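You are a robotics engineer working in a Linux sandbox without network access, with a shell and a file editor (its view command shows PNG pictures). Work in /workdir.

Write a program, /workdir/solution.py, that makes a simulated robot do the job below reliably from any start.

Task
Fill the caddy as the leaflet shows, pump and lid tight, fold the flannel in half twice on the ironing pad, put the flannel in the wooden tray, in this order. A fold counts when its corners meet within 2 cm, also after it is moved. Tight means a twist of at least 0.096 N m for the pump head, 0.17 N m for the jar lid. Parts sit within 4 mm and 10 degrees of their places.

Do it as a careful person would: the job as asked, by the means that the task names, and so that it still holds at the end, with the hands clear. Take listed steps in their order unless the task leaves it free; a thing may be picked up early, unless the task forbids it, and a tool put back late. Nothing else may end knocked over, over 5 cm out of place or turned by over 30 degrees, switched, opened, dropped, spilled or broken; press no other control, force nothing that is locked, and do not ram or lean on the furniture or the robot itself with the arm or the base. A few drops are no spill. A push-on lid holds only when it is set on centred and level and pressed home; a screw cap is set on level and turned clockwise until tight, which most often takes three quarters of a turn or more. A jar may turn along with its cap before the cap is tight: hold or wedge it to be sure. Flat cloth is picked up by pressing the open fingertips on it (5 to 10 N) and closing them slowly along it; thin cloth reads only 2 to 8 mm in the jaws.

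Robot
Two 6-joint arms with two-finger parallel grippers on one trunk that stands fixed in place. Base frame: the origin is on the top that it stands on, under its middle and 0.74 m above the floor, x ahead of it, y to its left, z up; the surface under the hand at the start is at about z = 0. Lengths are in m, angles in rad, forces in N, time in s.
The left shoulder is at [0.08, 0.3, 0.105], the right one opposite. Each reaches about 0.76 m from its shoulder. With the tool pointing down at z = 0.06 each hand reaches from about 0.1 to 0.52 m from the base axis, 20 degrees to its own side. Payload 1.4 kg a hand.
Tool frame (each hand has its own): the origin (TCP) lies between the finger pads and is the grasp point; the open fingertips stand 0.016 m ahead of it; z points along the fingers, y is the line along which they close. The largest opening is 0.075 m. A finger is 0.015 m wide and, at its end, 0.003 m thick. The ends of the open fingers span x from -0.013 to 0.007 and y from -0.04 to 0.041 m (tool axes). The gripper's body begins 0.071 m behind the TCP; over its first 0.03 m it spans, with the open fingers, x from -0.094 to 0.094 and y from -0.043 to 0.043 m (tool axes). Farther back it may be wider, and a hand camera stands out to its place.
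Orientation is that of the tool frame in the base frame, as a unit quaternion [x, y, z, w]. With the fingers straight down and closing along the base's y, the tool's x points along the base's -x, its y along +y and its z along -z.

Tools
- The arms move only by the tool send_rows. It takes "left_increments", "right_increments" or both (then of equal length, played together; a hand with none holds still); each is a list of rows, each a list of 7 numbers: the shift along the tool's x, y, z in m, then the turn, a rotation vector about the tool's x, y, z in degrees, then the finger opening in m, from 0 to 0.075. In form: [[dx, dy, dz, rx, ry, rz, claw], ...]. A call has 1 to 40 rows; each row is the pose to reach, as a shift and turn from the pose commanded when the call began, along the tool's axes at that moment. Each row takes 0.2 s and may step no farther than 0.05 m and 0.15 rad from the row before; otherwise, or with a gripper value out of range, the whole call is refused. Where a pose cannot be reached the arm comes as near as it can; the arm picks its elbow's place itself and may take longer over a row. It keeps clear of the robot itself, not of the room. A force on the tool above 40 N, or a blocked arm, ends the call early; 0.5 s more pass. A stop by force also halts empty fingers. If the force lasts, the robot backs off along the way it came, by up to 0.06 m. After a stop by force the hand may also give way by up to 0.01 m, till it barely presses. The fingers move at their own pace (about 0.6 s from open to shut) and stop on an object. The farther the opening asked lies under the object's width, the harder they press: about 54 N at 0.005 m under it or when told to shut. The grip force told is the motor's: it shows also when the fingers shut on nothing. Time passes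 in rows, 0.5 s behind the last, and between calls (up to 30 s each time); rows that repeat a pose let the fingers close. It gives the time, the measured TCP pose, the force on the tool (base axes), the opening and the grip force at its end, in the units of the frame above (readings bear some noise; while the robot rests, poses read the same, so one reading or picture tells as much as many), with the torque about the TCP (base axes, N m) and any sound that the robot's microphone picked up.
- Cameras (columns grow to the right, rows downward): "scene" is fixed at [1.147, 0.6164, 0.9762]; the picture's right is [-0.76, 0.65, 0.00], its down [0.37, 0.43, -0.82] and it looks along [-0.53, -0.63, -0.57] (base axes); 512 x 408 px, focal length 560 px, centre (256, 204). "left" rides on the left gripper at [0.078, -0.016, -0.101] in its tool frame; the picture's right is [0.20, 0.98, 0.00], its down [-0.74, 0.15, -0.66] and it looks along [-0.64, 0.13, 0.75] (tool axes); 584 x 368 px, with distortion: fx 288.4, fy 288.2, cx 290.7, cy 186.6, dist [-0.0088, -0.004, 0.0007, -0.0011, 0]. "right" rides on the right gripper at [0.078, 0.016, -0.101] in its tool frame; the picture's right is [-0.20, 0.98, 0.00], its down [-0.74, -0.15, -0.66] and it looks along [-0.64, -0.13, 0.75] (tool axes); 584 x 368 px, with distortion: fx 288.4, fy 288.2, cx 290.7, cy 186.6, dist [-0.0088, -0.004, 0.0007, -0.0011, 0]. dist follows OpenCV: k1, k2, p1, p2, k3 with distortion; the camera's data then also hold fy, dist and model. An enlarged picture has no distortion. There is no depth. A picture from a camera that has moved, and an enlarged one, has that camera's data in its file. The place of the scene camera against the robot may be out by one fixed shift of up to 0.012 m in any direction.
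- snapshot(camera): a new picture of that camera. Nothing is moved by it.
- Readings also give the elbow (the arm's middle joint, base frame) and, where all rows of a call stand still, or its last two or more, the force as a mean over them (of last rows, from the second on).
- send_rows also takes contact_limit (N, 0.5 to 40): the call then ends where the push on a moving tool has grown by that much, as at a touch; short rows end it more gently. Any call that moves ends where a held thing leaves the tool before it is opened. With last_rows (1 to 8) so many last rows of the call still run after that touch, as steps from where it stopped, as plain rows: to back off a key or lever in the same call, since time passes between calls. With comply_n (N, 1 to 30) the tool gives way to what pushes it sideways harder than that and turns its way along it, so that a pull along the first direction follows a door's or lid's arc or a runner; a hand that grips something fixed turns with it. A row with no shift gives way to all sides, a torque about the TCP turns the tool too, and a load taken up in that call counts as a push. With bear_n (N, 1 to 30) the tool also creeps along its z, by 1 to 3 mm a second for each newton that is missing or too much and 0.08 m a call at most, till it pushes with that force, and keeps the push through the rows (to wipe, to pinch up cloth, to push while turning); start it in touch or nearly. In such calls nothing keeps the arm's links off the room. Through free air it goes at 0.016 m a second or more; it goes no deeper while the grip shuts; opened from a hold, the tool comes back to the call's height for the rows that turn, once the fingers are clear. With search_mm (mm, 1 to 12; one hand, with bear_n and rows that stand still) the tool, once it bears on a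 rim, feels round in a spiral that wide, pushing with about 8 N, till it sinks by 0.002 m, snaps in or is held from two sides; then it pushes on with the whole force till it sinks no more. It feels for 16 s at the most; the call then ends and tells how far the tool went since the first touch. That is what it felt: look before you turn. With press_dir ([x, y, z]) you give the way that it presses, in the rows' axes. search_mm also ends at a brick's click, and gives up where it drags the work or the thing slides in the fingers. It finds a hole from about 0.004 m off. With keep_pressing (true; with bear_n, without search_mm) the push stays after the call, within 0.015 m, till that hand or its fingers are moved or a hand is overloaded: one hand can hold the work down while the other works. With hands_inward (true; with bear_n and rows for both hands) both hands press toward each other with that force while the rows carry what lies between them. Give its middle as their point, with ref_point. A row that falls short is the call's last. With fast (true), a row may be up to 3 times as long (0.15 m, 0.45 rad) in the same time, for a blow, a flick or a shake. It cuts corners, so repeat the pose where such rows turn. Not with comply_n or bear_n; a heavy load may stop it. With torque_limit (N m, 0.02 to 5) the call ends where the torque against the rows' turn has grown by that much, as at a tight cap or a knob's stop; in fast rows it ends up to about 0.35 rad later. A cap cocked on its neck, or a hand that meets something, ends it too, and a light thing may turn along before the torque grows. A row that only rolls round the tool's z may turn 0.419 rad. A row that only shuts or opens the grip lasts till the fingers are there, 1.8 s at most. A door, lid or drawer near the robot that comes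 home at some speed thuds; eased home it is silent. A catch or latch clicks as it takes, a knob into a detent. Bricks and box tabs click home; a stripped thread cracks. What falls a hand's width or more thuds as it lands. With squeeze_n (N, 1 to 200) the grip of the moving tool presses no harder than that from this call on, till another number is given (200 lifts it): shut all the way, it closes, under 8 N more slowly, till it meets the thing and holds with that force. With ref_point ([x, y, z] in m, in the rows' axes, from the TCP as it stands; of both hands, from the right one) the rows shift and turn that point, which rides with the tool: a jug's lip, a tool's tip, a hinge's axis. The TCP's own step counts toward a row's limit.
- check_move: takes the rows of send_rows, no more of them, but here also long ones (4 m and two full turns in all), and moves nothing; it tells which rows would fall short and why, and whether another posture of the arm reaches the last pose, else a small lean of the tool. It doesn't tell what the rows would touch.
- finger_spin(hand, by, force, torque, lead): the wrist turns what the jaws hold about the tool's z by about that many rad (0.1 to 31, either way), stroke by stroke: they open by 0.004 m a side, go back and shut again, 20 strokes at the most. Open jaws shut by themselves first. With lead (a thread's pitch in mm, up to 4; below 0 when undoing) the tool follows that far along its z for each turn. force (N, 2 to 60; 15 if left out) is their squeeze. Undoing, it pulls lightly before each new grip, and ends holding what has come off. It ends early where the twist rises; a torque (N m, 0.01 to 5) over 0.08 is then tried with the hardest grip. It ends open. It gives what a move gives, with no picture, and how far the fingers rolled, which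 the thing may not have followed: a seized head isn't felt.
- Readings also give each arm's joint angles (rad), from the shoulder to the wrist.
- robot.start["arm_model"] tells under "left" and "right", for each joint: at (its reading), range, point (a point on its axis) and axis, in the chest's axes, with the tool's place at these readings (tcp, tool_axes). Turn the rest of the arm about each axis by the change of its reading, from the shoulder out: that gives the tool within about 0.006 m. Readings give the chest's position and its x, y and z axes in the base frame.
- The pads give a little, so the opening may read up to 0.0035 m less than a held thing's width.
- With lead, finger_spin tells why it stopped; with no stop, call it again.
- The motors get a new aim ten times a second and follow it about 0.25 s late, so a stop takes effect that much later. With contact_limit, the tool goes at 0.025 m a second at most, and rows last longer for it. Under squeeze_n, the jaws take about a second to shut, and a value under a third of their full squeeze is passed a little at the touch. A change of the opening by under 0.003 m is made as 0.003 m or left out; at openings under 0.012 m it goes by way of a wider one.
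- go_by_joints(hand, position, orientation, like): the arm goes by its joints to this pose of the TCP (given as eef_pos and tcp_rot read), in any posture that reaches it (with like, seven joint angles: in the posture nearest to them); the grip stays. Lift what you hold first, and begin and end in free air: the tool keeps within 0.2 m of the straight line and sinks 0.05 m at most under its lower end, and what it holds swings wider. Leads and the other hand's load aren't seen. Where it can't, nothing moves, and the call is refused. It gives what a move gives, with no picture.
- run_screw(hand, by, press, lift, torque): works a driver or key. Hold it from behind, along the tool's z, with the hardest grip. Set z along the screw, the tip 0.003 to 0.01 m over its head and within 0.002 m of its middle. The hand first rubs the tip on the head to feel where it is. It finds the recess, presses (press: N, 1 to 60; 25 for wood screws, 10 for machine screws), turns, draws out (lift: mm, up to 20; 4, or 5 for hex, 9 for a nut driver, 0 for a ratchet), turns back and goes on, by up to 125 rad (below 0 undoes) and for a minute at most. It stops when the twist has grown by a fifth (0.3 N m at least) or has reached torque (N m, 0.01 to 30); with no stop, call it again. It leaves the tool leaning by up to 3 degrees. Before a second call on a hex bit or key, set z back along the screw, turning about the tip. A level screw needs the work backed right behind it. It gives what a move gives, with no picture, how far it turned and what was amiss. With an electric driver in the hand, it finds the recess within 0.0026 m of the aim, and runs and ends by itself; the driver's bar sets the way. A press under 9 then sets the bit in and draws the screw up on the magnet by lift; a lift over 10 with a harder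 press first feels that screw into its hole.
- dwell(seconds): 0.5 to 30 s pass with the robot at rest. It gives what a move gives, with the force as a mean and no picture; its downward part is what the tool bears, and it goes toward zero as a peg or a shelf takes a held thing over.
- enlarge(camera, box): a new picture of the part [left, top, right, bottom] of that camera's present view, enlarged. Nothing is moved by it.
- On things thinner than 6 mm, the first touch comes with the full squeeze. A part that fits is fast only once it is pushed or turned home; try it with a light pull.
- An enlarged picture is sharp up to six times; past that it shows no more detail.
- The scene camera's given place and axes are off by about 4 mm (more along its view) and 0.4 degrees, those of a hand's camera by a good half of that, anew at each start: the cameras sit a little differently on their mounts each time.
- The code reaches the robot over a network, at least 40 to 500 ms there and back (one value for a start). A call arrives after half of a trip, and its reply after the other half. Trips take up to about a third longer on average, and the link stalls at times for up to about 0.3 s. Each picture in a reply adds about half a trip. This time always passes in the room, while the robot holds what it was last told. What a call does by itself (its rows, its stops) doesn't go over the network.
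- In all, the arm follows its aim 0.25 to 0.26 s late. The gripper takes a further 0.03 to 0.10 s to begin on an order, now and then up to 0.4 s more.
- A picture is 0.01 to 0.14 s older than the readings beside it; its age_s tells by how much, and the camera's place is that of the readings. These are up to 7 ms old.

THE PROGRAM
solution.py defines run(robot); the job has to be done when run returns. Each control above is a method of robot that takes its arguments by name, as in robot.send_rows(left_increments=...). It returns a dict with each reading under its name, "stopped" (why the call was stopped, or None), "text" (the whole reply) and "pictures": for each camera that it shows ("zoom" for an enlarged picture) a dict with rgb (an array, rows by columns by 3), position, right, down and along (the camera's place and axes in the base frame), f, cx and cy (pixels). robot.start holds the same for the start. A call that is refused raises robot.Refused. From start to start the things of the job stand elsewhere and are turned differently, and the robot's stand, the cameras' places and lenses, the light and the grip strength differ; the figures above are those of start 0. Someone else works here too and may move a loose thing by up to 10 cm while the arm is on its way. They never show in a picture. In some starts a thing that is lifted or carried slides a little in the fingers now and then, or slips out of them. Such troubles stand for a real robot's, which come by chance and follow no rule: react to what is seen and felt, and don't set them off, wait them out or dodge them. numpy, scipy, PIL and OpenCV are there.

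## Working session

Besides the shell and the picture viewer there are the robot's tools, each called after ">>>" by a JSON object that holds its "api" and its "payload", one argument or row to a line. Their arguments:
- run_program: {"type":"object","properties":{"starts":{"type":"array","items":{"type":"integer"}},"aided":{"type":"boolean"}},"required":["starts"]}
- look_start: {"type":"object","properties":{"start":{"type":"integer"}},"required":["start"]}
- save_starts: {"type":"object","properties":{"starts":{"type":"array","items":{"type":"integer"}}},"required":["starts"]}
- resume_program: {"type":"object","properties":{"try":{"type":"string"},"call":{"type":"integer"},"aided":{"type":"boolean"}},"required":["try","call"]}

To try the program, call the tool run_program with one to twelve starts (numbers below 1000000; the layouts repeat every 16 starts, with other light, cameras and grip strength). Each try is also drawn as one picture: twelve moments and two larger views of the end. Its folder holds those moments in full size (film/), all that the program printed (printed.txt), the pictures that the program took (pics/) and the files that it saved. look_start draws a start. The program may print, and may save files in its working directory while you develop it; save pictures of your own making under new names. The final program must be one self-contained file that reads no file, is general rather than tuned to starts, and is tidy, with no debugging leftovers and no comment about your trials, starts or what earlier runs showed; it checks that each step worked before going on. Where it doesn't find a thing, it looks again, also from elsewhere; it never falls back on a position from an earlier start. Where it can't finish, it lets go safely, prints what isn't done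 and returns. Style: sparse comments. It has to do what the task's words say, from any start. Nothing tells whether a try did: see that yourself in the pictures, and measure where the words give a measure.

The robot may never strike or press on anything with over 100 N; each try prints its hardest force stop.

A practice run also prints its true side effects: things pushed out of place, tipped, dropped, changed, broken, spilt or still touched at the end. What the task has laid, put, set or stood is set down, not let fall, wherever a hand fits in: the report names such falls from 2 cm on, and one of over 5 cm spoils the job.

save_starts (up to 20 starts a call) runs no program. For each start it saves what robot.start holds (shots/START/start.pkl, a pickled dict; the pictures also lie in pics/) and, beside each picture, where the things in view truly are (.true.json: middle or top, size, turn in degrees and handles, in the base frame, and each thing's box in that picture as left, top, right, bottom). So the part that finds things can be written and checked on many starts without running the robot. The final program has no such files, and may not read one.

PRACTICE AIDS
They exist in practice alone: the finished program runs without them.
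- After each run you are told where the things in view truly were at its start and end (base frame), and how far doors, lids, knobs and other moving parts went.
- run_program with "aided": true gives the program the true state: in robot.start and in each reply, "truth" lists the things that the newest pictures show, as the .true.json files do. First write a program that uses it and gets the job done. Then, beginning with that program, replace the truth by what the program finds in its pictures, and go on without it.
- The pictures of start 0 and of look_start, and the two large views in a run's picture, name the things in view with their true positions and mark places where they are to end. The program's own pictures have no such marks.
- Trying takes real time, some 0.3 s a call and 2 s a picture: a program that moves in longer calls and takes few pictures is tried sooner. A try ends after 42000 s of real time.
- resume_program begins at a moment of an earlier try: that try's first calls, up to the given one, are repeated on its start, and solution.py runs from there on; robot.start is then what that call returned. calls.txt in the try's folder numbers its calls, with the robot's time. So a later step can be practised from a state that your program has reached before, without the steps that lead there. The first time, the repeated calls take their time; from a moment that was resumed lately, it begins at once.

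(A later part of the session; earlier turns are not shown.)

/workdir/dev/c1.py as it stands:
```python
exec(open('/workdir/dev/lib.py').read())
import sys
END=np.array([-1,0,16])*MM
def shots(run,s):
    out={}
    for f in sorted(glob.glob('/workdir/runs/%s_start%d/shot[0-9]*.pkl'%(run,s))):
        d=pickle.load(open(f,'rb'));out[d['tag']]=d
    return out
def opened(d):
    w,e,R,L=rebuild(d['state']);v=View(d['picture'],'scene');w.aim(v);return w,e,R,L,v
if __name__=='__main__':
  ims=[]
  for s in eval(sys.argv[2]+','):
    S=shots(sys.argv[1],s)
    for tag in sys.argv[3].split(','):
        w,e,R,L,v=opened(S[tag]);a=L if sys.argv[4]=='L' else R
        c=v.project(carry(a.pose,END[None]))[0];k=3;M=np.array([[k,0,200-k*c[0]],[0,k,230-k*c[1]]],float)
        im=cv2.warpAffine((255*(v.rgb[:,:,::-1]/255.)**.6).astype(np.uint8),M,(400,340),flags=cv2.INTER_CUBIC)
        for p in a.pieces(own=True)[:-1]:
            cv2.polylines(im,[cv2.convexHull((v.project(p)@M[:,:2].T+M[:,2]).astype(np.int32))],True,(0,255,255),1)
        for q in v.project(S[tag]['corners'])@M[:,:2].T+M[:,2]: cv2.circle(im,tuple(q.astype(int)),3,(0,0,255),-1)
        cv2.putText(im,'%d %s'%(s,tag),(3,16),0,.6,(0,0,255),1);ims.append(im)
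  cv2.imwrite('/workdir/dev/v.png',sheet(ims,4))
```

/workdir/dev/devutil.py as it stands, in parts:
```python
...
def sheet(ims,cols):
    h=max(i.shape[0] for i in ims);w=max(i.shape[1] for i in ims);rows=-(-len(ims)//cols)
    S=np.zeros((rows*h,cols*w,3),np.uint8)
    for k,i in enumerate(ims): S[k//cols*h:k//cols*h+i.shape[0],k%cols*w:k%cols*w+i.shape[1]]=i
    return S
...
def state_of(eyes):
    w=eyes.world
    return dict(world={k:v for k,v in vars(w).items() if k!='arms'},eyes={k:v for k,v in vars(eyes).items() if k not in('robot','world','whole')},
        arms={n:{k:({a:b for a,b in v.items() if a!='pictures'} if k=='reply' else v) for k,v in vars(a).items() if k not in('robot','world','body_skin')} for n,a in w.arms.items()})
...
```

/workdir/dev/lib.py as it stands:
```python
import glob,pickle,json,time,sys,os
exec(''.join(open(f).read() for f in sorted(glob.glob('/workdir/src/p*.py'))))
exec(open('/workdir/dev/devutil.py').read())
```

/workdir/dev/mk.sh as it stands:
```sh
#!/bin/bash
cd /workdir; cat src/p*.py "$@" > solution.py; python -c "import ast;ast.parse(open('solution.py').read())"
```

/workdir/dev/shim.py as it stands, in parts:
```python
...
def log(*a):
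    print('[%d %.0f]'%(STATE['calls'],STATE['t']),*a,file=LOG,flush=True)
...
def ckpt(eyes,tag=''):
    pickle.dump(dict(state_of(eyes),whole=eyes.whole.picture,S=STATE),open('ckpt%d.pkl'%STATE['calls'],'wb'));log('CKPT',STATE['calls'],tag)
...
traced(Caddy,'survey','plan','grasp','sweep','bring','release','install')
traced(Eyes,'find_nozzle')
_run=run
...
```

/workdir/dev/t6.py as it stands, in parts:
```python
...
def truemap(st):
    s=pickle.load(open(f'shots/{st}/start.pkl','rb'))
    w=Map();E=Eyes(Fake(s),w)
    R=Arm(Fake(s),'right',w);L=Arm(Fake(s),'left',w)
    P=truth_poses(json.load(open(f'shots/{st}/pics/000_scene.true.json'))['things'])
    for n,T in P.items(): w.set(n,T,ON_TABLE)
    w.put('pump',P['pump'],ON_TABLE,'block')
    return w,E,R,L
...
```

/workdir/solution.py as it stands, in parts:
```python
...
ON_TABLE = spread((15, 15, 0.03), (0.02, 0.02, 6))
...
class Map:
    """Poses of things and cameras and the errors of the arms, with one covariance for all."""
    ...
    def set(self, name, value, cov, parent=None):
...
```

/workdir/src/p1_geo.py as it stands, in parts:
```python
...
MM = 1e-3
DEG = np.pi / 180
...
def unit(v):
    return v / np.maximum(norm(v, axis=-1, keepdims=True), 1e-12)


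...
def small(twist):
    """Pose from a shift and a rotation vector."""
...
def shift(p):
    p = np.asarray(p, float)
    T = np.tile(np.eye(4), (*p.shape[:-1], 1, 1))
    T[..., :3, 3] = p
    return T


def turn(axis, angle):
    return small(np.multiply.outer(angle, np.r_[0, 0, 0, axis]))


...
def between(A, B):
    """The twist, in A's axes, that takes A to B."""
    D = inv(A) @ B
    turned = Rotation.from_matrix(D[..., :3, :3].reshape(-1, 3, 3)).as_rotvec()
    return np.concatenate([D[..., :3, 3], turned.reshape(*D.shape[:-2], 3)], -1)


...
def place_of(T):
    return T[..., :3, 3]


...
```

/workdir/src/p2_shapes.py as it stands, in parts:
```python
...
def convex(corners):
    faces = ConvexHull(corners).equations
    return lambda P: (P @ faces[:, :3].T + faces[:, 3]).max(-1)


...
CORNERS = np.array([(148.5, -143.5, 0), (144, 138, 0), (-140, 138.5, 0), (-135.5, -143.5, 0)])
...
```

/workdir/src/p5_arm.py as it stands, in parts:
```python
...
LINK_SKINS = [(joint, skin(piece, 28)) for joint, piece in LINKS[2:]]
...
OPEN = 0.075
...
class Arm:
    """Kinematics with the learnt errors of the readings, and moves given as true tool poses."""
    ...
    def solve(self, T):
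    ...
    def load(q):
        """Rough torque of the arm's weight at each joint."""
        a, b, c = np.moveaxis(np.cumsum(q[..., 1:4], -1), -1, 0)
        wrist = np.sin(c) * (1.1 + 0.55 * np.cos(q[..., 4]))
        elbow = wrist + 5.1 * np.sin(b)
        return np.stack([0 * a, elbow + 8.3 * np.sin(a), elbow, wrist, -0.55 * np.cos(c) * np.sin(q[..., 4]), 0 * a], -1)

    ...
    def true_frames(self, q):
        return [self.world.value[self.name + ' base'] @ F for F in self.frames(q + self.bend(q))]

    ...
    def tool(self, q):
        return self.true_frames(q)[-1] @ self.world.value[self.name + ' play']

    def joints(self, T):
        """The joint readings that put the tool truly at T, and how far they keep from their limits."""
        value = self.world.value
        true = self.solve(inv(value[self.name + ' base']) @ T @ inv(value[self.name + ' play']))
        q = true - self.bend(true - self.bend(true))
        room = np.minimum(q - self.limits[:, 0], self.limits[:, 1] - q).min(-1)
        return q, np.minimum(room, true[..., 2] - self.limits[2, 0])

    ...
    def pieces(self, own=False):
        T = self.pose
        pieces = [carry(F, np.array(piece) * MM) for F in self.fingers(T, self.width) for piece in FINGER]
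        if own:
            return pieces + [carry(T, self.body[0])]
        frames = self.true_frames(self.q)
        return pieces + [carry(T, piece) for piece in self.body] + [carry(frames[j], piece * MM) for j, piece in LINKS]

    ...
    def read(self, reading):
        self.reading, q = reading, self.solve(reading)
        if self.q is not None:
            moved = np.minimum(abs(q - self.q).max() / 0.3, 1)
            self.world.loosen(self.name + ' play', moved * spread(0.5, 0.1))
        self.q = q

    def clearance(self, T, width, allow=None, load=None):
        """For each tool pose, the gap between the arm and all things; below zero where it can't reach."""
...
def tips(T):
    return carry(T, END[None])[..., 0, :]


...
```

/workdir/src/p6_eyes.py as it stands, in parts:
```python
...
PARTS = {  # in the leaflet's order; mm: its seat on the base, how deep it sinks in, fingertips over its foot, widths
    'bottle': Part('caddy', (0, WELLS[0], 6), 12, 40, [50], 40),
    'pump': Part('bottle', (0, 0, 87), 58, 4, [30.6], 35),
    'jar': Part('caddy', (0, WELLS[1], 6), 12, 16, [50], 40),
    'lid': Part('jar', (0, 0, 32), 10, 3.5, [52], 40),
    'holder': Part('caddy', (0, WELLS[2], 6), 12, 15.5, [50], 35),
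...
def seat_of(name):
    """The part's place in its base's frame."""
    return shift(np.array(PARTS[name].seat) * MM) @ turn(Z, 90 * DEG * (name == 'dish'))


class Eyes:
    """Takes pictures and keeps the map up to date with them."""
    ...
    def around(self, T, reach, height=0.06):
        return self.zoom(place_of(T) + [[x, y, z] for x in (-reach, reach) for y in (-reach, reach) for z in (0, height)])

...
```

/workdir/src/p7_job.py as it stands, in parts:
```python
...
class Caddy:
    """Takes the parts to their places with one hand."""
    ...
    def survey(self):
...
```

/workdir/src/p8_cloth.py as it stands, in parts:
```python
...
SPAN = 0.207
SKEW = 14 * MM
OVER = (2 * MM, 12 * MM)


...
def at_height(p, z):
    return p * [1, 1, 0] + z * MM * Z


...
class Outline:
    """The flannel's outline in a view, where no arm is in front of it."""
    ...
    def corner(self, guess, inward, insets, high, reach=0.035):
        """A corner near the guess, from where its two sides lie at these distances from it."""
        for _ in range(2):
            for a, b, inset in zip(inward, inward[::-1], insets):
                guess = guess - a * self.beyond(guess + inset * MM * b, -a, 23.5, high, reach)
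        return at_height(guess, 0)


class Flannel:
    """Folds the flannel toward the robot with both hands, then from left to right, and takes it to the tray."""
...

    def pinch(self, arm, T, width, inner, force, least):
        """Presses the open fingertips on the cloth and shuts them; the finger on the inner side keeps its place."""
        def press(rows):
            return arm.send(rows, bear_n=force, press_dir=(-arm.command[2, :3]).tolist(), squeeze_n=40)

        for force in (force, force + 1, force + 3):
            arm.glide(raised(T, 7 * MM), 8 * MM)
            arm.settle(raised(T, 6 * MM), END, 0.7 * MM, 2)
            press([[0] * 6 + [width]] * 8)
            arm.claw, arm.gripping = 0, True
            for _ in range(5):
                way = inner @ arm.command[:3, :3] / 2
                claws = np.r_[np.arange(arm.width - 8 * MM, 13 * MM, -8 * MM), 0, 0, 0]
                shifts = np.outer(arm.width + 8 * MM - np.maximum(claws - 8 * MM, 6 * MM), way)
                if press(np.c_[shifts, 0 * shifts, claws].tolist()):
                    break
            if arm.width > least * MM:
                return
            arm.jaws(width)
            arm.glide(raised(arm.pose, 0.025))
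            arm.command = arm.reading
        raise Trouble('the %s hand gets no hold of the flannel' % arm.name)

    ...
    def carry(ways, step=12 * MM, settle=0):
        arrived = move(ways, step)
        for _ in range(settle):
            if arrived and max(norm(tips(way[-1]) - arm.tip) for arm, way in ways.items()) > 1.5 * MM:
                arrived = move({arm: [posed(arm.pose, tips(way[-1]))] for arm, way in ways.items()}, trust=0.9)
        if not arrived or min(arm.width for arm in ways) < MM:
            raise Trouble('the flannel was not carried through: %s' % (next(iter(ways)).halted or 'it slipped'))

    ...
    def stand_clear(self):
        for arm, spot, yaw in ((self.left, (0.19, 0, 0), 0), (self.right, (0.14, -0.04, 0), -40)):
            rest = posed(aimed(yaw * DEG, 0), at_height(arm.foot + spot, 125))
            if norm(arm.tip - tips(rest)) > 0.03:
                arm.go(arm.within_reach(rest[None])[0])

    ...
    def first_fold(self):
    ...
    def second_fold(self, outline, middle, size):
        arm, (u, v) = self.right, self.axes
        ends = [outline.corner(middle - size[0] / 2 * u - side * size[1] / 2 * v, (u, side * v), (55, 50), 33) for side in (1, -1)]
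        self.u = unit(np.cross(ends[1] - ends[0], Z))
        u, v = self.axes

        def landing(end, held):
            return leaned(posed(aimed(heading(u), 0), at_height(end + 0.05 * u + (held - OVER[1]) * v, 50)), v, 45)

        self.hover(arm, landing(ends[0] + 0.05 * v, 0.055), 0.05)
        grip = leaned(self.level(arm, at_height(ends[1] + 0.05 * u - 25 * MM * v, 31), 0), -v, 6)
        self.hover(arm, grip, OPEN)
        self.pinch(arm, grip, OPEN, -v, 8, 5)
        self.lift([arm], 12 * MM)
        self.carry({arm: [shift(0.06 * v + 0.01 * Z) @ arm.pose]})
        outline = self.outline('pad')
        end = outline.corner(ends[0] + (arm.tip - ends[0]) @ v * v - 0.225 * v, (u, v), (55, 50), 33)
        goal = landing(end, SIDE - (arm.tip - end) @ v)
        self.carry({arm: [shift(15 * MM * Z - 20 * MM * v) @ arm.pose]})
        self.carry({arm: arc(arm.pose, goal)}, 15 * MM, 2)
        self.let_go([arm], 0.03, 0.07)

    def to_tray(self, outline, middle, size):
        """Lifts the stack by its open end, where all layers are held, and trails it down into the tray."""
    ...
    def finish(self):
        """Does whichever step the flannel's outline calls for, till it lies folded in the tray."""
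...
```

```bash
cd /workdir; cat > dev/c8.py <<'E'
exec(open('/workdir/dev/c1.py').read().split("if __name__")[0])
D=[]
for s in range(12):
    if s in(3,4): continue
    S=shots('027',s);d={}
    for t in('fold1','pinch2','fold2'):
        w,e,R,L,vw=opened(S[t]);d[t]=Outline(vw),R.tip,S[t]['corners']
    D.append(d)
for t,sd,ids in(('fold1',1,[0,3]),('fold1',-1,[1,2]),('pinch2',1,[0,3])):
  for high in(28,31,34):
    line=[]
    for ins in((22,25),(35,50),(55,75),(80,100)):
        E=[]
        for d in D:
            c=d['fold1'][2];v=unit((c[1]+c[2]-c[0]-c[3])*[1,1,0]);u=np.cross(v,Z);o,tip,c=d[t];m=c[ids].mean(0)
            E.append(np.array([u,v])@(o.corner(m+.008*u,(u,sd*v),ins,high)-m)*1000)
        line.append('%s u%.0f±%.1f v%.0f±%.1f'%(ins,np.mean(E,0)[0],np.std(E,0)[0],np.mean(E,0)[1],np.std(E,0)[1]))
    print(t,sd,high,' | '.join(line))
for d in D:
    c=d['fold1'][2];v=unit((c[1]+c[2]-c[0]-c[3])*[1,1,0]);u=np.cross(v,Z);k=d['pinch2'][2];f=d['fold2'][2];B=np.array([u,v])*1000
    print((B@(k[3]-c[3])).round(),(B@(k[0]-c[0])).round(),'fold',(B@(f[3]-k[3])).round(),(B@(f[0]-k[0])).round(),'L1-L2',(B@(f[3]-f[0])).round())
E
python dev/c8.py
```

```text
fold1 1 28 (22, 25) u-3±1.8 v-2±2.4 | (35, 50) u-2±2.2 v2±2.6 | (55, 75) u-1±2.7 v3±3.0 | (80, 100) u-2±3.2 v3±4.7
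fold1 1 31 (22, 25) u-1±1.4 v-1±1.8 | (35, 50) u0±2.0 v3±1.9 | (55, 75) u1±2.4 v4±2.0 | (80, 100) u-0±3.2 v4±3.6
fold1 1 34 (22, 25) u2±1.4 v0±1.7 | (35, 50) u2±1.8 v4±1.8 | (55, 75) u3±2.5 v5±1.4 | (80, 100) u1±3.5 v5±2.6
fold1 -1 28 (22, 25) u-5±4.3 v11±3.0 | (35, 50) u-5±1.6 v11±2.6 | (55, 75) u-2±2.4 v12±2.2 | (80, 100) u-1±3.3 v14±5.0
fold1 -1 31 (22, 25) u-4±3.2 v9±3.2 | (35, 50) u-2±1.3 v9±3.0 | (55, 75) u0±2.0 v10±2.3 | (80, 100) u1±2.8 v13±1.9
fold1 -1 34 (22, 25) u-2±1.9 v7±4.1 | (35, 50) u-0±1.5 v6±4.1 | (55, 75) u2±1.6 v8±3.4 | (80, 100) u3±2.4 v11±2.7
pinch2 1 28 (22, 25) u-1±1.7 v-1±2.8 | (35, 50) u1±1.7 v-2±3.0 | (55, 75) u4±1.8 v-5±3.5 | (80, 100) u6±2.3 v-10±6.4
pinch2 1 31 (22, 25) u1±1.5 v-1±1.8 | (35, 50) u4±1.3 v-1±2.2 | (55, 75) u7±1.4 v-5±2.6 | (80, 100) u8±1.8 v-9±5.5
pinch2 1 34 (22, 25) u3±1.4 v0±1.3 | (35, 50) u6±1.2 v-0±2.0 | (55, 75) u9±1.1 v-4±2.2 | (80, 100) u11±1.4 v-9±4.5
[-21.  55.] [-21.  57.] fold [0. 0.] [-1.  0.] L1-L2 [ 5. -0.]
[-11.  48.] [-14.  57.] fold [-0. -1.] [-1.  0.] L1-L2 [5. 4.]
[-24.  43.] [-28.  53.] fold [0. 1.] [-1.  1.] L1-L2 [ 4. -1.]
[-28.  52.] [-32.  61.] fold [-0. -1.] [-0. -1.] L1-L2 [3. 1.]
[-14.  54.] [-15.  58.] fold [0. 0.] [0. 0.] L1-L2 [5. 2.]
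[-22.  41.] [-29.  54.] fold [0. 0.] [0. 0.] L1-L2 [ 1. -1.]
[-13.  38.] [-14.  41.] fold [-0.  1.] [-1.  2.] L1-L2 [ 2. -4.]
[-17.  50.] [-19.  58.] fold [0. 0.] [0. 0.] L1-L2 [4. 4.]
[-18.  53.] [-17.  54.] fold [-0. -1.] [-0. -1.] L1-L2 [ 7. -3.]
[-14.  34.] [-22.  50.] fold [0. 1.] [-2.  1.] L1-L2 [ 5. -0.]
```

```bash
cd /workdir; python - <<'E'
p='src/p8_cloth.py';s=open(p).read()
s=s.replace("""        ends = [outline.corner(middle - size[0] / 2 * u - side * size[1] / 2 * v, (u, side * v), (55, 50), 33) for side in (1, -1)]
""","""        ends = [outline.corner(middle - size[0] / 2 * u - side * size[1] / 2 * v, (u, side * v), insets, 32.5)
                for side, insets in ((1, (22, 25)), (-1, (35, 50)))]
""")
s=s.replace("at_height(end + 0.05 * u + (held - OVER[1]) * v, 50)","at_height(end + 0.052 * u + (held - OVER[1]) * v, 50)")
s=s.replace("ends[1] + 0.05 * u - 25 * MM * v, 31)","ends[1] + 0.05 * u - (16 * MM + SKEW / 2) * v, 31)")
s=s.replace("""        end = outline.corner(ends[0] + (arm.tip - ends[0]) @ v * v - 0.225 * v, (u, v), (55, 50), 33)
""","""        end = outline.corner(ends[0] + ((arm.tip - ends[0]) @ v - 0.227) * v - 0.019 * u, (u, v), (22, 25), 32)
""")
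s=s.replace("def pinch(self, arm, T, width, inner, force, least):","def pinch(self, arm, T, width, inner, force, least):")
s=s.replace("self.pinch(arm, grip, OPEN, -v, 8, 5)","self.pinch(arm, grip, OPEN, -PUSH * v, 8, 5)").replace("SKEW = 14 * MM\n","SKEW = 14 * MM\nPUSH = 1\n")
open(p,'w').write(s)
E
cat > dev/xe.py <<'E'
SHOTS=[]
def I(x): return str((np.array(x)*1000).round().astype(int).tolist()).replace(' ','')
def variant():
    C=np.array([[324,-249],[297,-300],[319,-263],[293,-262],[310,-254],[309,-246],[305,-259],[294,-261],[331,-259],[312,-304],[322,-287],[331,-239],[309,-305],[327,-246],[329,-242],[299,-311]])
    return int(norm(C-np.array(STATE['truth']['flannel']['centre'][:2])*1000,axis=1).argmin())
def keep(rgb,tag):
    im=cv2.resize(rgb[:,:,::-1],(358,286),interpolation=cv2.INTER_AREA);cv2.putText(im,tag,(3,14),0,0.5,(0,0,255),1);SHOTS.append(im)
    cv2.imwrite('shots.jpg',sheet(SHOTS,4))
def tcorners(): return np.array(STATE['truth']['flannel']['own_corners']) if 'flannel' in STATE['truth'] else np.zeros((4,3))
def cshot(F,tag,view=None):
    view=view or F.eyes.around(F.world['pad'],.17,.1);keep(view.rgb,tag);c=tcorners();B=np.array(F.axes);log('#',tag,I(c))
    pickle.dump(dict(state=state_of(F.eyes),picture=view.picture,corners=c,tag=tag),open('shot%03d.pkl'%STATE['calls'],'wb'))
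    if tag=='first_fold': log('@ F1',I([B@(c[3]-c[0]),B@(c[2]-c[1])]))
    if tag in('second_fold','to_tray'): log('@',tag[:3].upper(),I([B@(c[i]-c.mean(0)) for i in(3,0,1,2)]),'**%.0f**'%(1000*norm(c[:,None,:2]-c[:,:2],axis=-1).max()))
_outline=Flannel.outline
def outline(self,*names):
    _z=self.eyes.zoom;got=[];self.eyes.zoom=lambda p:got.append(_z(p)) or got[0]
    try: return _outline(self,*names)
    finally:
        del self.eyes.zoom
        if len(names)==1: cshot(self,STATE.pop('stage','held'),got[0]);ckpt(self.eyes)
Flannel.outline=outline
def staged(n):
    f=getattr(Flannel,n)
    def g(self,*a):
        log('>',n,*[I(x) for x in a[1:]]);f(self,*a);STATE['stage']=n
    setattr(Flannel,n,g)
for n in('first_fold','second_fold','to_tray'): staged(n)
_pinch=Flannel.pinch
def pinch(self,arm,T,*a):
    _pinch(self,arm,T,*a);log('@ nip',arm.name[0],I(np.array(self.axes)@(arm.tip-tips(T))),'w%.1f'%(arm.width*1000))
Flannel.pinch=pinch
_corner=Outline.corner
def corner(self,guess,inward,*a):
    r=_corner(self,guess,inward,*a);log('corner',I(r),'from guess',I(np.array(inward)@(r-guess)));return r
Outline.corner=corner
_letgo=Flannel.let_go
def let_go(self,arms,*a):
    if STATE.get('more'): cshot(self,'laid')
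    _letgo(arms,*a)
Flannel.let_go=let_go
E
cat > dev/xf.py <<'E'
def experiment(robot):
    global SKEW,PUSH
    world=Map();eyes=Eyes(robot,world);R,L=Arm(robot,'right',world),Arm(robot,'left',world);V=variant();STATE['more']=1
    SKEW=(.012,.022)[V%2];PUSH=(1,1.25)[V//2%2];log('@ V',I(SKEW),PUSH);STATE['stage']='flat'
    Caddy(world,eyes,R).survey();Flannel(world,eyes,R,L).finish();log('@ DONE')
E
sed -i "s/^traced(Eyes,'find_nozzle')//" dev/shim.py
dev/mk.sh dev/devutil.py dev/shim.py dev/xe.py dev/xf.py
cat > dev/sim.py <<'E'
"kinematic dry run: perfect arms, no pictures"
exec(open('/workdir/dev/t6.py').read().split("if __name__")[0])
class Dry:
    def __init__(s,w): s.w=w;s.n=0
    def send_rows(s,**k):
        r=dict(stopped=None,text='')
        for n,a in s.w.arms.items():
            T=a.command;wd=a.width
            if n+'_increments' in k:
                rows=np.array(k[n+'_increments'],float);json.dumps(k);P=small(rows[:,:6]*([1]*3+[DEG]*3));D=between(np.vstack([np.eye(4)[None],P[:-1]]),P)
                assert len(rows)<=40 and norm(D[:,:3],axis=1).max()<.05 and norm(D[:,3:],axis=1).max()<.15,(norm(D[:,:3],axis=1).max(),norm(D[:,3:],axis=1).max())
                Ts=a.command@P;T=Ts[-1];wd=max(rows[-1,6],.008);s.n+=len(rows)*.2+.7
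                q=a.solve(Ts);tt=a.tool(q);room=a.joints(tt)[1].min();gap=a.clearance(tt,wd,dict(pad=1,flannel=1,tray=.004)).min()
                if room<.05 or gap<.004: print('   ',n,s.where,'room %.2f gap %.0f'%(room,gap*1000),place_of(T))
            r.update({n+'_gripper_width':wd,n+'_tcp_rot':Rotation.from_matrix(T[:3,:3]).as_quat(),n+'_eef_pos':T[:3,3]})
        return r
class NoOutline:
    def corner(s,g,*a): return at_height(g,0)
for st in eval(sys.argv[1]+','):
    w,E,R,L=truemap(st);rb=Dry(w);R.robot=L.robot=rb;t0=time.time()
    f=[t for t in json.load(open(f'shots/{st}/pics/000_scene.true.json'))['things'] if t['name']=='flannel'][0];c=np.array(f['own_corners']);d=c[0]-c[3]+c[1]-c[2]
    w.set('flannel',shift(c.mean(0)*[1,1,0])@turn(Z,np.arctan2(d[1],d[0]))@shift(-CORNERS.mean(0)*MM),ON_TABLE)
    if 'tray' not in w.things: w.set('tray',shift([.3,.1,0]),ON_TABLE)
    for n,p in PARTS.items(): w.set(n,seat_of(n),ON_TABLE,p.base)
    F=Flannel(w,E,R,L);F.look=lambda a:None;F.outline=lambda *a:NoOutline();m=place_of(w['flannel'])
    print(st)
    rb.where='clear';F.stand_clear();rb.where='f1';F.first_fold();rb.where='clear';F.stand_clear();u,v=F.axes;m=m+(np.clip(.225-m[0]+.138,.03,.07)-.07)*u
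    rb.where='f2';F.second_fold(NoOutline(),m,np.array([.145,.29]));rb.where='clear';F.stand_clear()
    rb.where='tray';F.to_tray(NoOutline(),m-.02*v,np.array([.155,.155]));F.stand_clear();print('   sim %.0f s, cpu %.0f'%(rb.n,time.time()-t0),flush=True)
E
(python dev/sim.py 0,1,2,3,4,5,6,7 > /tmp/a.txt 2>&1) & python dev/sim.py 8,9,10,11,12,13,14,15 > /tmp/b.txt 2>&1; wait; cat /tmp/a.txt /tmp/b.txt
```

```text
0
    left f1 room 0.22 gap 1 [ 0.2425 -0.1604  0.0954]
    left f1 room 0.46 gap -9 [ 0.2375 -0.1702  0.0558]
    left f1 room 1.09 gap -9 [ 0.2375 -0.1702  0.0558]
    left f1 room 0.88 gap -14 [ 0.2209 -0.1546  0.123 ]
    left clear room 0.20 gap -5 [0.2507 0.2999 0.1364]
   sim 126 s, cpu 1
1
    left f1 room 0.21 gap -16 [ 0.2356 -0.2137  0.0971]
    left f1 room 0.25 gap -12 [ 0.4066 -0.1593  0.0789]
    left f1 room -0.01 gap -36 [ 0.3856 -0.1875  0.0462]
    left f1 room 0.20 gap -35 [ 0.2313 -0.2238  0.0575]
    left f1 room 0.79 gap -20 [ 0.2313 -0.2238  0.0575]
    left f1 room 0.67 gap -30 [ 0.2138 -0.2093  0.1248]
    left clear room 0.20 gap -21 [0.2506 0.2999 0.1364]
   sim 128 s, cpu 1
2
    left f1 room 0.22 gap -2 [ 0.2442 -0.1721  0.0957]
    left f1 room 0.32 gap 2 [ 0.4397 -0.1305  0.0781]
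    left f1 room 0.03 gap 22 [ 0.4169 -0.1571  0.0458]
    left f1 room 0.42 gap -9 [ 0.2391 -0.1818  0.0561]
    left f1 room 1.08 gap -9 [ 0.2391 -0.1818  0.0561]
    left f1 room 0.88 gap -13 [ 0.2228 -0.166   0.1233]
    left clear room 0.20 gap -4 [0.2508 0.3    0.1364]
   sim 127 s, cpu 1
3
    left f1 room 0.22 gap 1 [ 0.246  -0.1692  0.0956]
    left f1 room 0.40 gap -7 [ 0.2407 -0.1789  0.056 ]
    left f1 room 1.05 gap -7 [ 0.2407 -0.1789  0.056 ]
    left f1 room 0.90 gap -11 [ 0.2246 -0.1627  0.1232]
    left clear room 0.20 gap -2 [0.2506 0.2999 0.1364]
   sim 127 s, cpu 1
4
    left f1 room 0.41 gap -2 [ 0.2437 -0.1693  0.0557]
    left f1 room 1.01 gap -2 [ 0.2437 -0.1693  0.0557]
    left f1 room 0.94 gap -6 [ 0.2281 -0.1526  0.1229]
    left clear room 0.20 gap 4 [0.2508 0.3    0.1364]
   sim 127 s, cpu 1
5
    left f1 room 0.22 gap 3 [ 0.243  -0.1557  0.0953]
    left f1 room 0.37 gap -7 [ 0.238  -0.1654  0.0557]
    left f1 room 1.09 gap -7 [ 0.238  -0.1654  0.0557]
    left f1 room 0.90 gap -13 [ 0.2214 -0.1498  0.1229]
    left clear room 0.20 gap -4 [0.2507 0.3    0.1364]
   sim 127 s, cpu 1
6
    left f1 room 0.22 gap 3 [ 0.2464 -0.1669  0.0956]
    left f1 room 0.42 gap -6 [ 0.241  -0.1766  0.0559]
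    left f1 room 1.05 gap -6 [ 0.241  -0.1766  0.0559]
    left f1 room 0.91 gap -10 [ 0.225  -0.1603  0.1232]
    left clear room 0.20 gap -1 [0.251  0.3    0.1364]
   sim 127 s, cpu 1
7
    left f1 room 0.22 gap -1 [ 0.2438 -0.1694  0.0957]
    left f1 room 0.29 gap 2 [ 0.4148 -0.1291  0.0787]
    left f1 room 0.46 gap -9 [ 0.2387 -0.1792  0.056 ]
    left f1 room 1.08 gap -9 [ 0.2387 -0.1792  0.056 ]
    left f1 room 0.88 gap -13 [ 0.2223 -0.1634  0.1233]
    left clear room 0.20 gap -4 [0.2507 0.2999 0.1364]
   sim 128 s, cpu 1
8
    left f1 room 0.22 gap 2 [ 0.2462 -0.1672  0.0956]
    left f1 room 0.42 gap -7 [ 0.2409 -0.1768  0.0559]
    left f1 room 1.05 gap -7 [ 0.2409 -0.1768  0.0559]
    left f1 room 0.90 gap -10 [ 0.2248 -0.1606  0.1232]
    left clear room 0.20 gap -2 [0.2506 0.3001 0.1364]
   sim 127 s, cpu 1
9
    left f1 room 0.22 gap -14 [ 0.238  -0.2178  0.0972]
    left f1 room 0.33 gap -12 [ 0.4234 -0.1651  0.0783]
    left f1 room 0.22 gap -34 [ 0.2335 -0.2279  0.0576]
    left f1 room 0.78 gap -18 [ 0.2335 -0.2279  0.0576]
    left f1 room 0.68 gap -28 [ 0.2163 -0.213   0.1249]
    left clear room 0.20 gap -19 [0.2507 0.3001 0.1364]
    right tray room 0.19 gap -7 [0.1607 0.0734 0.1731]
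    right tray room 0.78 gap -7 [ 0.1634 -0.0024  0.0358]
    right tray room 0.87 gap -2 [ 0.1634 -0.0024  0.0358]
    right tray room 0.56 gap -1 [ 0.1661 -0.02    0.1223]
   sim 128 s, cpu 1
10
    left f1 room 0.22 gap -5 [ 0.2465 -0.1951  0.0964]
    left f1 room 0.24 gap -1 [ 0.4444 -0.1574  0.0781]
    left f1 room 0.36 gap -9 [ 0.2412 -0.2048  0.0568]
    left f1 room 1.04 gap -9 [ 0.2412 -0.2048  0.0568]
    left f1 room 0.85 gap -17 [ 0.2252 -0.1884  0.124 ]
    left clear room 0.20 gap -7 [0.2507 0.2999 0.1364]
   sim 127 s, cpu 1
11
    left f1 room 0.44 gap 2 [ 0.2431 -0.1555  0.0553]
    left f1 room 1.01 gap 2 [ 0.2431 -0.1555  0.0553]
    left f1 room 0.96 gap -5 [ 0.2274 -0.1389  0.1226]
   sim 126 s, cpu 1
12
    left f1 room 0.22 gap -9 [ 0.2435 -0.2151  0.097 ]
    left f1 room 0.37 gap -5 [ 0.4275 -0.172   0.0781]
    left f1 room -0.01 gap -40 [ 0.4048 -0.1989  0.0459]
    left f1 room 0.31 gap -23 [ 0.2384 -0.2249  0.0574]
    left f1 room 0.87 gap -11 [ 0.2384 -0.2249  0.0574]
    left f1 room 0.76 gap -23 [ 0.222  -0.209   0.1246]
    left clear room 0.20 gap -14 [0.2508 0.3    0.1364]
   sim 127 s, cpu 1
13
    left f1 room 0.40 gap -2 [ 0.242  -0.1628  0.0555]
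    left f1 room 1.03 gap -2 [ 0.242  -0.1628  0.0555]
    left f1 room 0.94 gap -7 [ 0.2261 -0.1464  0.1228]
    left clear room 0.20 gap 2 [0.2508 0.2999 0.1364]
   sim 127 s, cpu 1
14
    left f1 room 0.22 gap 2 [ 0.242  -0.1545  0.0953]
    left f1 room 0.41 gap -8 [ 0.2371 -0.1643  0.0556]
    left f1 room 1.10 gap -8 [ 0.237  -0.1643  0.0556]
    left f1 room 0.89 gap -14 [ 0.2204 -0.1489  0.1229]
    left clear room 0.20 gap -5 [0.2508 0.3    0.1364]
   sim 127 s, cpu 1
15
    left f1 room 0.22 gap -10 [ 0.2429 -0.22    0.0972]
    left f1 room 0.24 gap -6 [ 0.4168 -0.177   0.0786]
    left f1 room 0.35 gap -27 [ 0.2379 -0.2299  0.0576]
    left f1 room 0.82 gap -12 [ 0.2379 -0.2299  0.0576]
    left f1 room 0.73 gap -23 [ 0.2214 -0.2141  0.1248]
    left clear room 0.20 gap -15 [0.2508 0.3002 0.1364]
   sim 128 s, cpu 1
```

```bash
cd /workdir; python - <<'E'
s=open('dev/sim.py').read()
s=s.replace("place_of(T))\n","place_of(T),why(a,tt,wd))\n",1)
s=s.replace("class Dry:","""def why(a,tt,wd):
    g=a.clearance(tt,wd,dict(pad=1,flannel=1,tray=.004));T=tt[g.argmin()];q=a.joints(T)[0];fr=a.true_frames(q);o=[b for b in a.world.arms.values() if b is not a][0]
    parts={'hand':carry(T,a.body_skin)};parts.update({'link%d'%i:carry(fr[j],p) for i,(j,p) in enumerate(LINK_SKINS)})
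    r=[(convex(pc)(P).min(),n,'piece%d'%k) for n,P in parts.items() for k,pc in enumerate(o.pieces())]+[(np.hypot(P[:,0],P[:,1]).min()-.06,n,'post') for n,P in parts.items()]
    b=min(r);return '%.0f %s %s'%(b[0]*1000,*b[1:]),(a.joints(tt)[0][a.joints(tt)[1].argmin()]/DEG).round()
class Dry:""")
open('dev/sim.py','w').write(s)
E
python dev/sim.py 1,9,12,0; python - <<'E'
exec(open('/workdir/dev/t6.py').read().split("if __name__")[0])
w,E,R,L=truemap(0);print(L.limits/DEG,L.lengths)
E
```

```text
1
    left f1 room 0.21 gap -16 [ 0.2356 -0.2137  0.0971] ('-8 link1 post', array([ -2., -10.,  97.,  89.,  -1.,   1.]))
    left f1 room 0.25 gap -12 [ 0.4066 -0.1593  0.0789] ('-4 link1 post', array([-54.,  56.,  21.,  71.,  -7., -15.]))
    left f1 room -0.01 gap -36 [ 0.3856 -0.1875  0.0462] ('42 hand piece7', array([-58.,  67.,   7.,  77.,  -9., -18.]))
    left f1 room 0.20 gap -35 [ 0.2313 -0.2238  0.0575] ('-15 link3 piece11', array([-62.,  53.,  19.,  72., -14.,   7.]))
    left f1 room 0.79 gap -20 [ 0.2313 -0.2238  0.0575] ('-10 link1 post', array([-83.,  46.,  52.,  51., -27.,  50.]))
    left f1 room 0.67 gap -30 [ 0.2138 -0.2093  0.1248] ('-20 link1 post', array([-85.,  41.,  46.,  63., -28.,  48.]))
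    left clear room 0.20 gap -21 [0.2506 0.2999 0.1364] ('-13 link1 post', array([ -0., -11.,  98.,  90.,   0.,  -0.]))
   sim 128 s, cpu 1
9
    left f1 room 0.22 gap -14 [ 0.238  -0.2178  0.0972] ('-6 link1 post', array([ -2., -10.,  97.,  89.,  -1.,   1.]))
    left f1 room 0.33 gap -12 [ 0.4234 -0.1651  0.0783] ('-2 link1 post', array([-53.,  55.,  26.,  64.,  -7., -13.]))
    left f1 room 0.22 gap -34 [ 0.2335 -0.2279  0.0576] ('-14 link3 piece11', array([-67.,  52.,  20.,  72., -17.,  18.]))
    left f1 room 0.78 gap -18 [ 0.2335 -0.2279  0.0576] ('-8 link1 post', array([-83.,  47.,  52.,  50., -26.,  51.]))
    left f1 room 0.68 gap -28 [ 0.2163 -0.213   0.1249] ('-20 link1 post', array([-84.,  41.,  46.,  63., -27.,  50.]))
    left clear room 0.20 gap -19 [0.2507 0.3001 0.1364] ('-11 link1 post', array([ -0., -11.,  98.,  90.,  -0.,  -0.]))
    right tray room 0.19 gap -7 [0.1607 0.0734 0.1731] ('-3 hand post', array([-31., -23., 113.,  91., -59., -55.]))
    right tray room 0.78 gap -7 [ 0.1634 -0.0024  0.0358] ('-3 hand post', array([ 61.,   2.,  90.,  57., -19.,  63.]))
    right tray room 0.87 gap -2 [ 0.1634 -0.0024  0.0358] ('2 hand post', array([ 58.,   4., 111.,  49., -13.,  56.]))
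    right tray room 0.56 gap -1 [ 0.1661 -0.02    0.1223] ('3 hand post', array([ 55.,  -4.,  98.,  70., -13.,  53.]))
   sim 128 s, cpu 1
12
    left f1 room 0.22 gap -9 [ 0.2435 -0.2151  0.097 ] ('-1 link1 post', array([ -2., -10.,  97.,  89.,  -1.,   1.]))
    left f1 room 0.37 gap -5 [ 0.4275 -0.172   0.0781] ('3 link1 post', array([-53.,  54.,  28.,  60.,  -6., -10.]))
    left f1 room -0.01 gap -40 [ 0.4048 -0.1989  0.0459] ('49 hand piece7', array([-56.,  68.,   6.,  72.,  -8., -13.]))
    left f1 room 0.31 gap -23 [ 0.2384 -0.2249  0.0574] ('-3 link1 post', array([-62.,  51.,  25.,  64., -11.,  11.]))
    left f1 room 0.87 gap -11 [ 0.2384 -0.2249  0.0574] ('-3 link1 post', array([-82.,  44.,  56.,  47., -24.,  55.]))
    left f1 room 0.76 gap -23 [ 0.222  -0.209   0.1246] ('-15 link1 post', array([-83.,  38.,  51.,  58., -25.,  53.]))
    left clear room 0.20 gap -14 [0.2508 0.3    0.1364] ('-6 link1 post', array([  0., -11.,  98.,  90.,  -0.,   0.]))
   sim 127 s, cpu 1
0
    left f1 room 0.22 gap 1 [ 0.2425 -0.1604  0.0954] ('9 link1 post', array([ -2., -10.,  97.,  89.,  -0.,   1.]))
    left f1 room 0.46 gap -9 [ 0.2375 -0.1702  0.0558] ('-1 link1 post', array([-51.,  49.,  33.,  64.,  -4.,  -4.]))
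    left f1 room 1.09 gap -9 [ 0.2375 -0.1702  0.0558] ('-1 link1 post', array([-81.,  32.,  77.,  38., -24.,  55.]))
    left f1 room 0.88 gap -14 [ 0.2209 -0.1546  0.123 ] ('-6 link1 post', array([-83.,  25.,  72.,  51., -25.,  54.]))
    left clear room 0.20 gap -5 [0.2507 0.2999 0.1364] ('3 link1 post', array([  0., -11.,  98.,  90.,  -0.,   0.]))
   sim 126 s, cpu 1
[[-173.0001  148.0001]
 [ -87.9981  118.002 ]
 [   6.8755  161.2385]
 [ -74.2313  101.7687]
 [ -87.9991   88.0009]
 [-118.0029  117.9972]] (np.float64(0.020000999975001255), np.float64(0.26397776421509445), np.float64(0.25227407714626565), np.float64(0.07402095511171011))
```

```bash
cd /workdir; wc -l src/*.py; ls dev; ls runs | tail -20; cat dev/mk.sh
```

```text
  107 src/p1_geo.py
  253 src/p2_shapes.py
  123 src/p3_view.py
  242 src/p4_map.py
  320 src/p5_arm.py
  170 src/p6_eyes.py
  242 src/p7_job.py
  255 src/p8_cloth.py
   10 src/p9_run.py
 1722 total
a.png
all_right.png
all_scene.png
b.png
base0.py
c.png
c1.py
c2.py
c3.py
c4.py
c5.py
c6.py
c7.py
c8.py
cam3.npy
ck.py
devutil.py
e1.py
e2.py
e3.py
e4.py
e5.py
fit_0.pkl
fit_2.pkl
fit_3.pkl
fit_8.pkl
fit_9.pkl
g2.py
g3.py
grid.py
k1.py
kin.py
last.sh
lib.py
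m1.py
m2.py
m3.py
m4.py
m5.py
m6.py
m7.py
m8.py
meas.py
mk.sh
o1.txt
o2.txt
plot.py
r1.py
r2.py
res.sh
s.jpg
sh.py
sheet.py
shim.py
sim.py
sub.py
t.png
t1.py
t2.py
t3.py
t4.py
t5.py
t6.py
t7.py
t8.py
v.png
v1.png
vis0.py
x1.py
x2.py
x3.py
x4.py
x5.py
x6.py
x7.py
x8.py
x9.py
xa.py
xb.py
xc.py
xd.py
xe.py
xf.py
xr.py
026_start2
026_start3
026_start4
026_start5
026_start6
026_start7
026_start8
026_start9
027_start0
027_start1
027_start10
027_start11
027_start2
027_start3
027_start4
027_start5
027_start6
027_start7
027_start8
027_start9
#!/bin/bash
cd /workdir; cat src/p*.py "$@" > solution.py; python -c "import ast;ast.parse(open('solution.py').read())"
```

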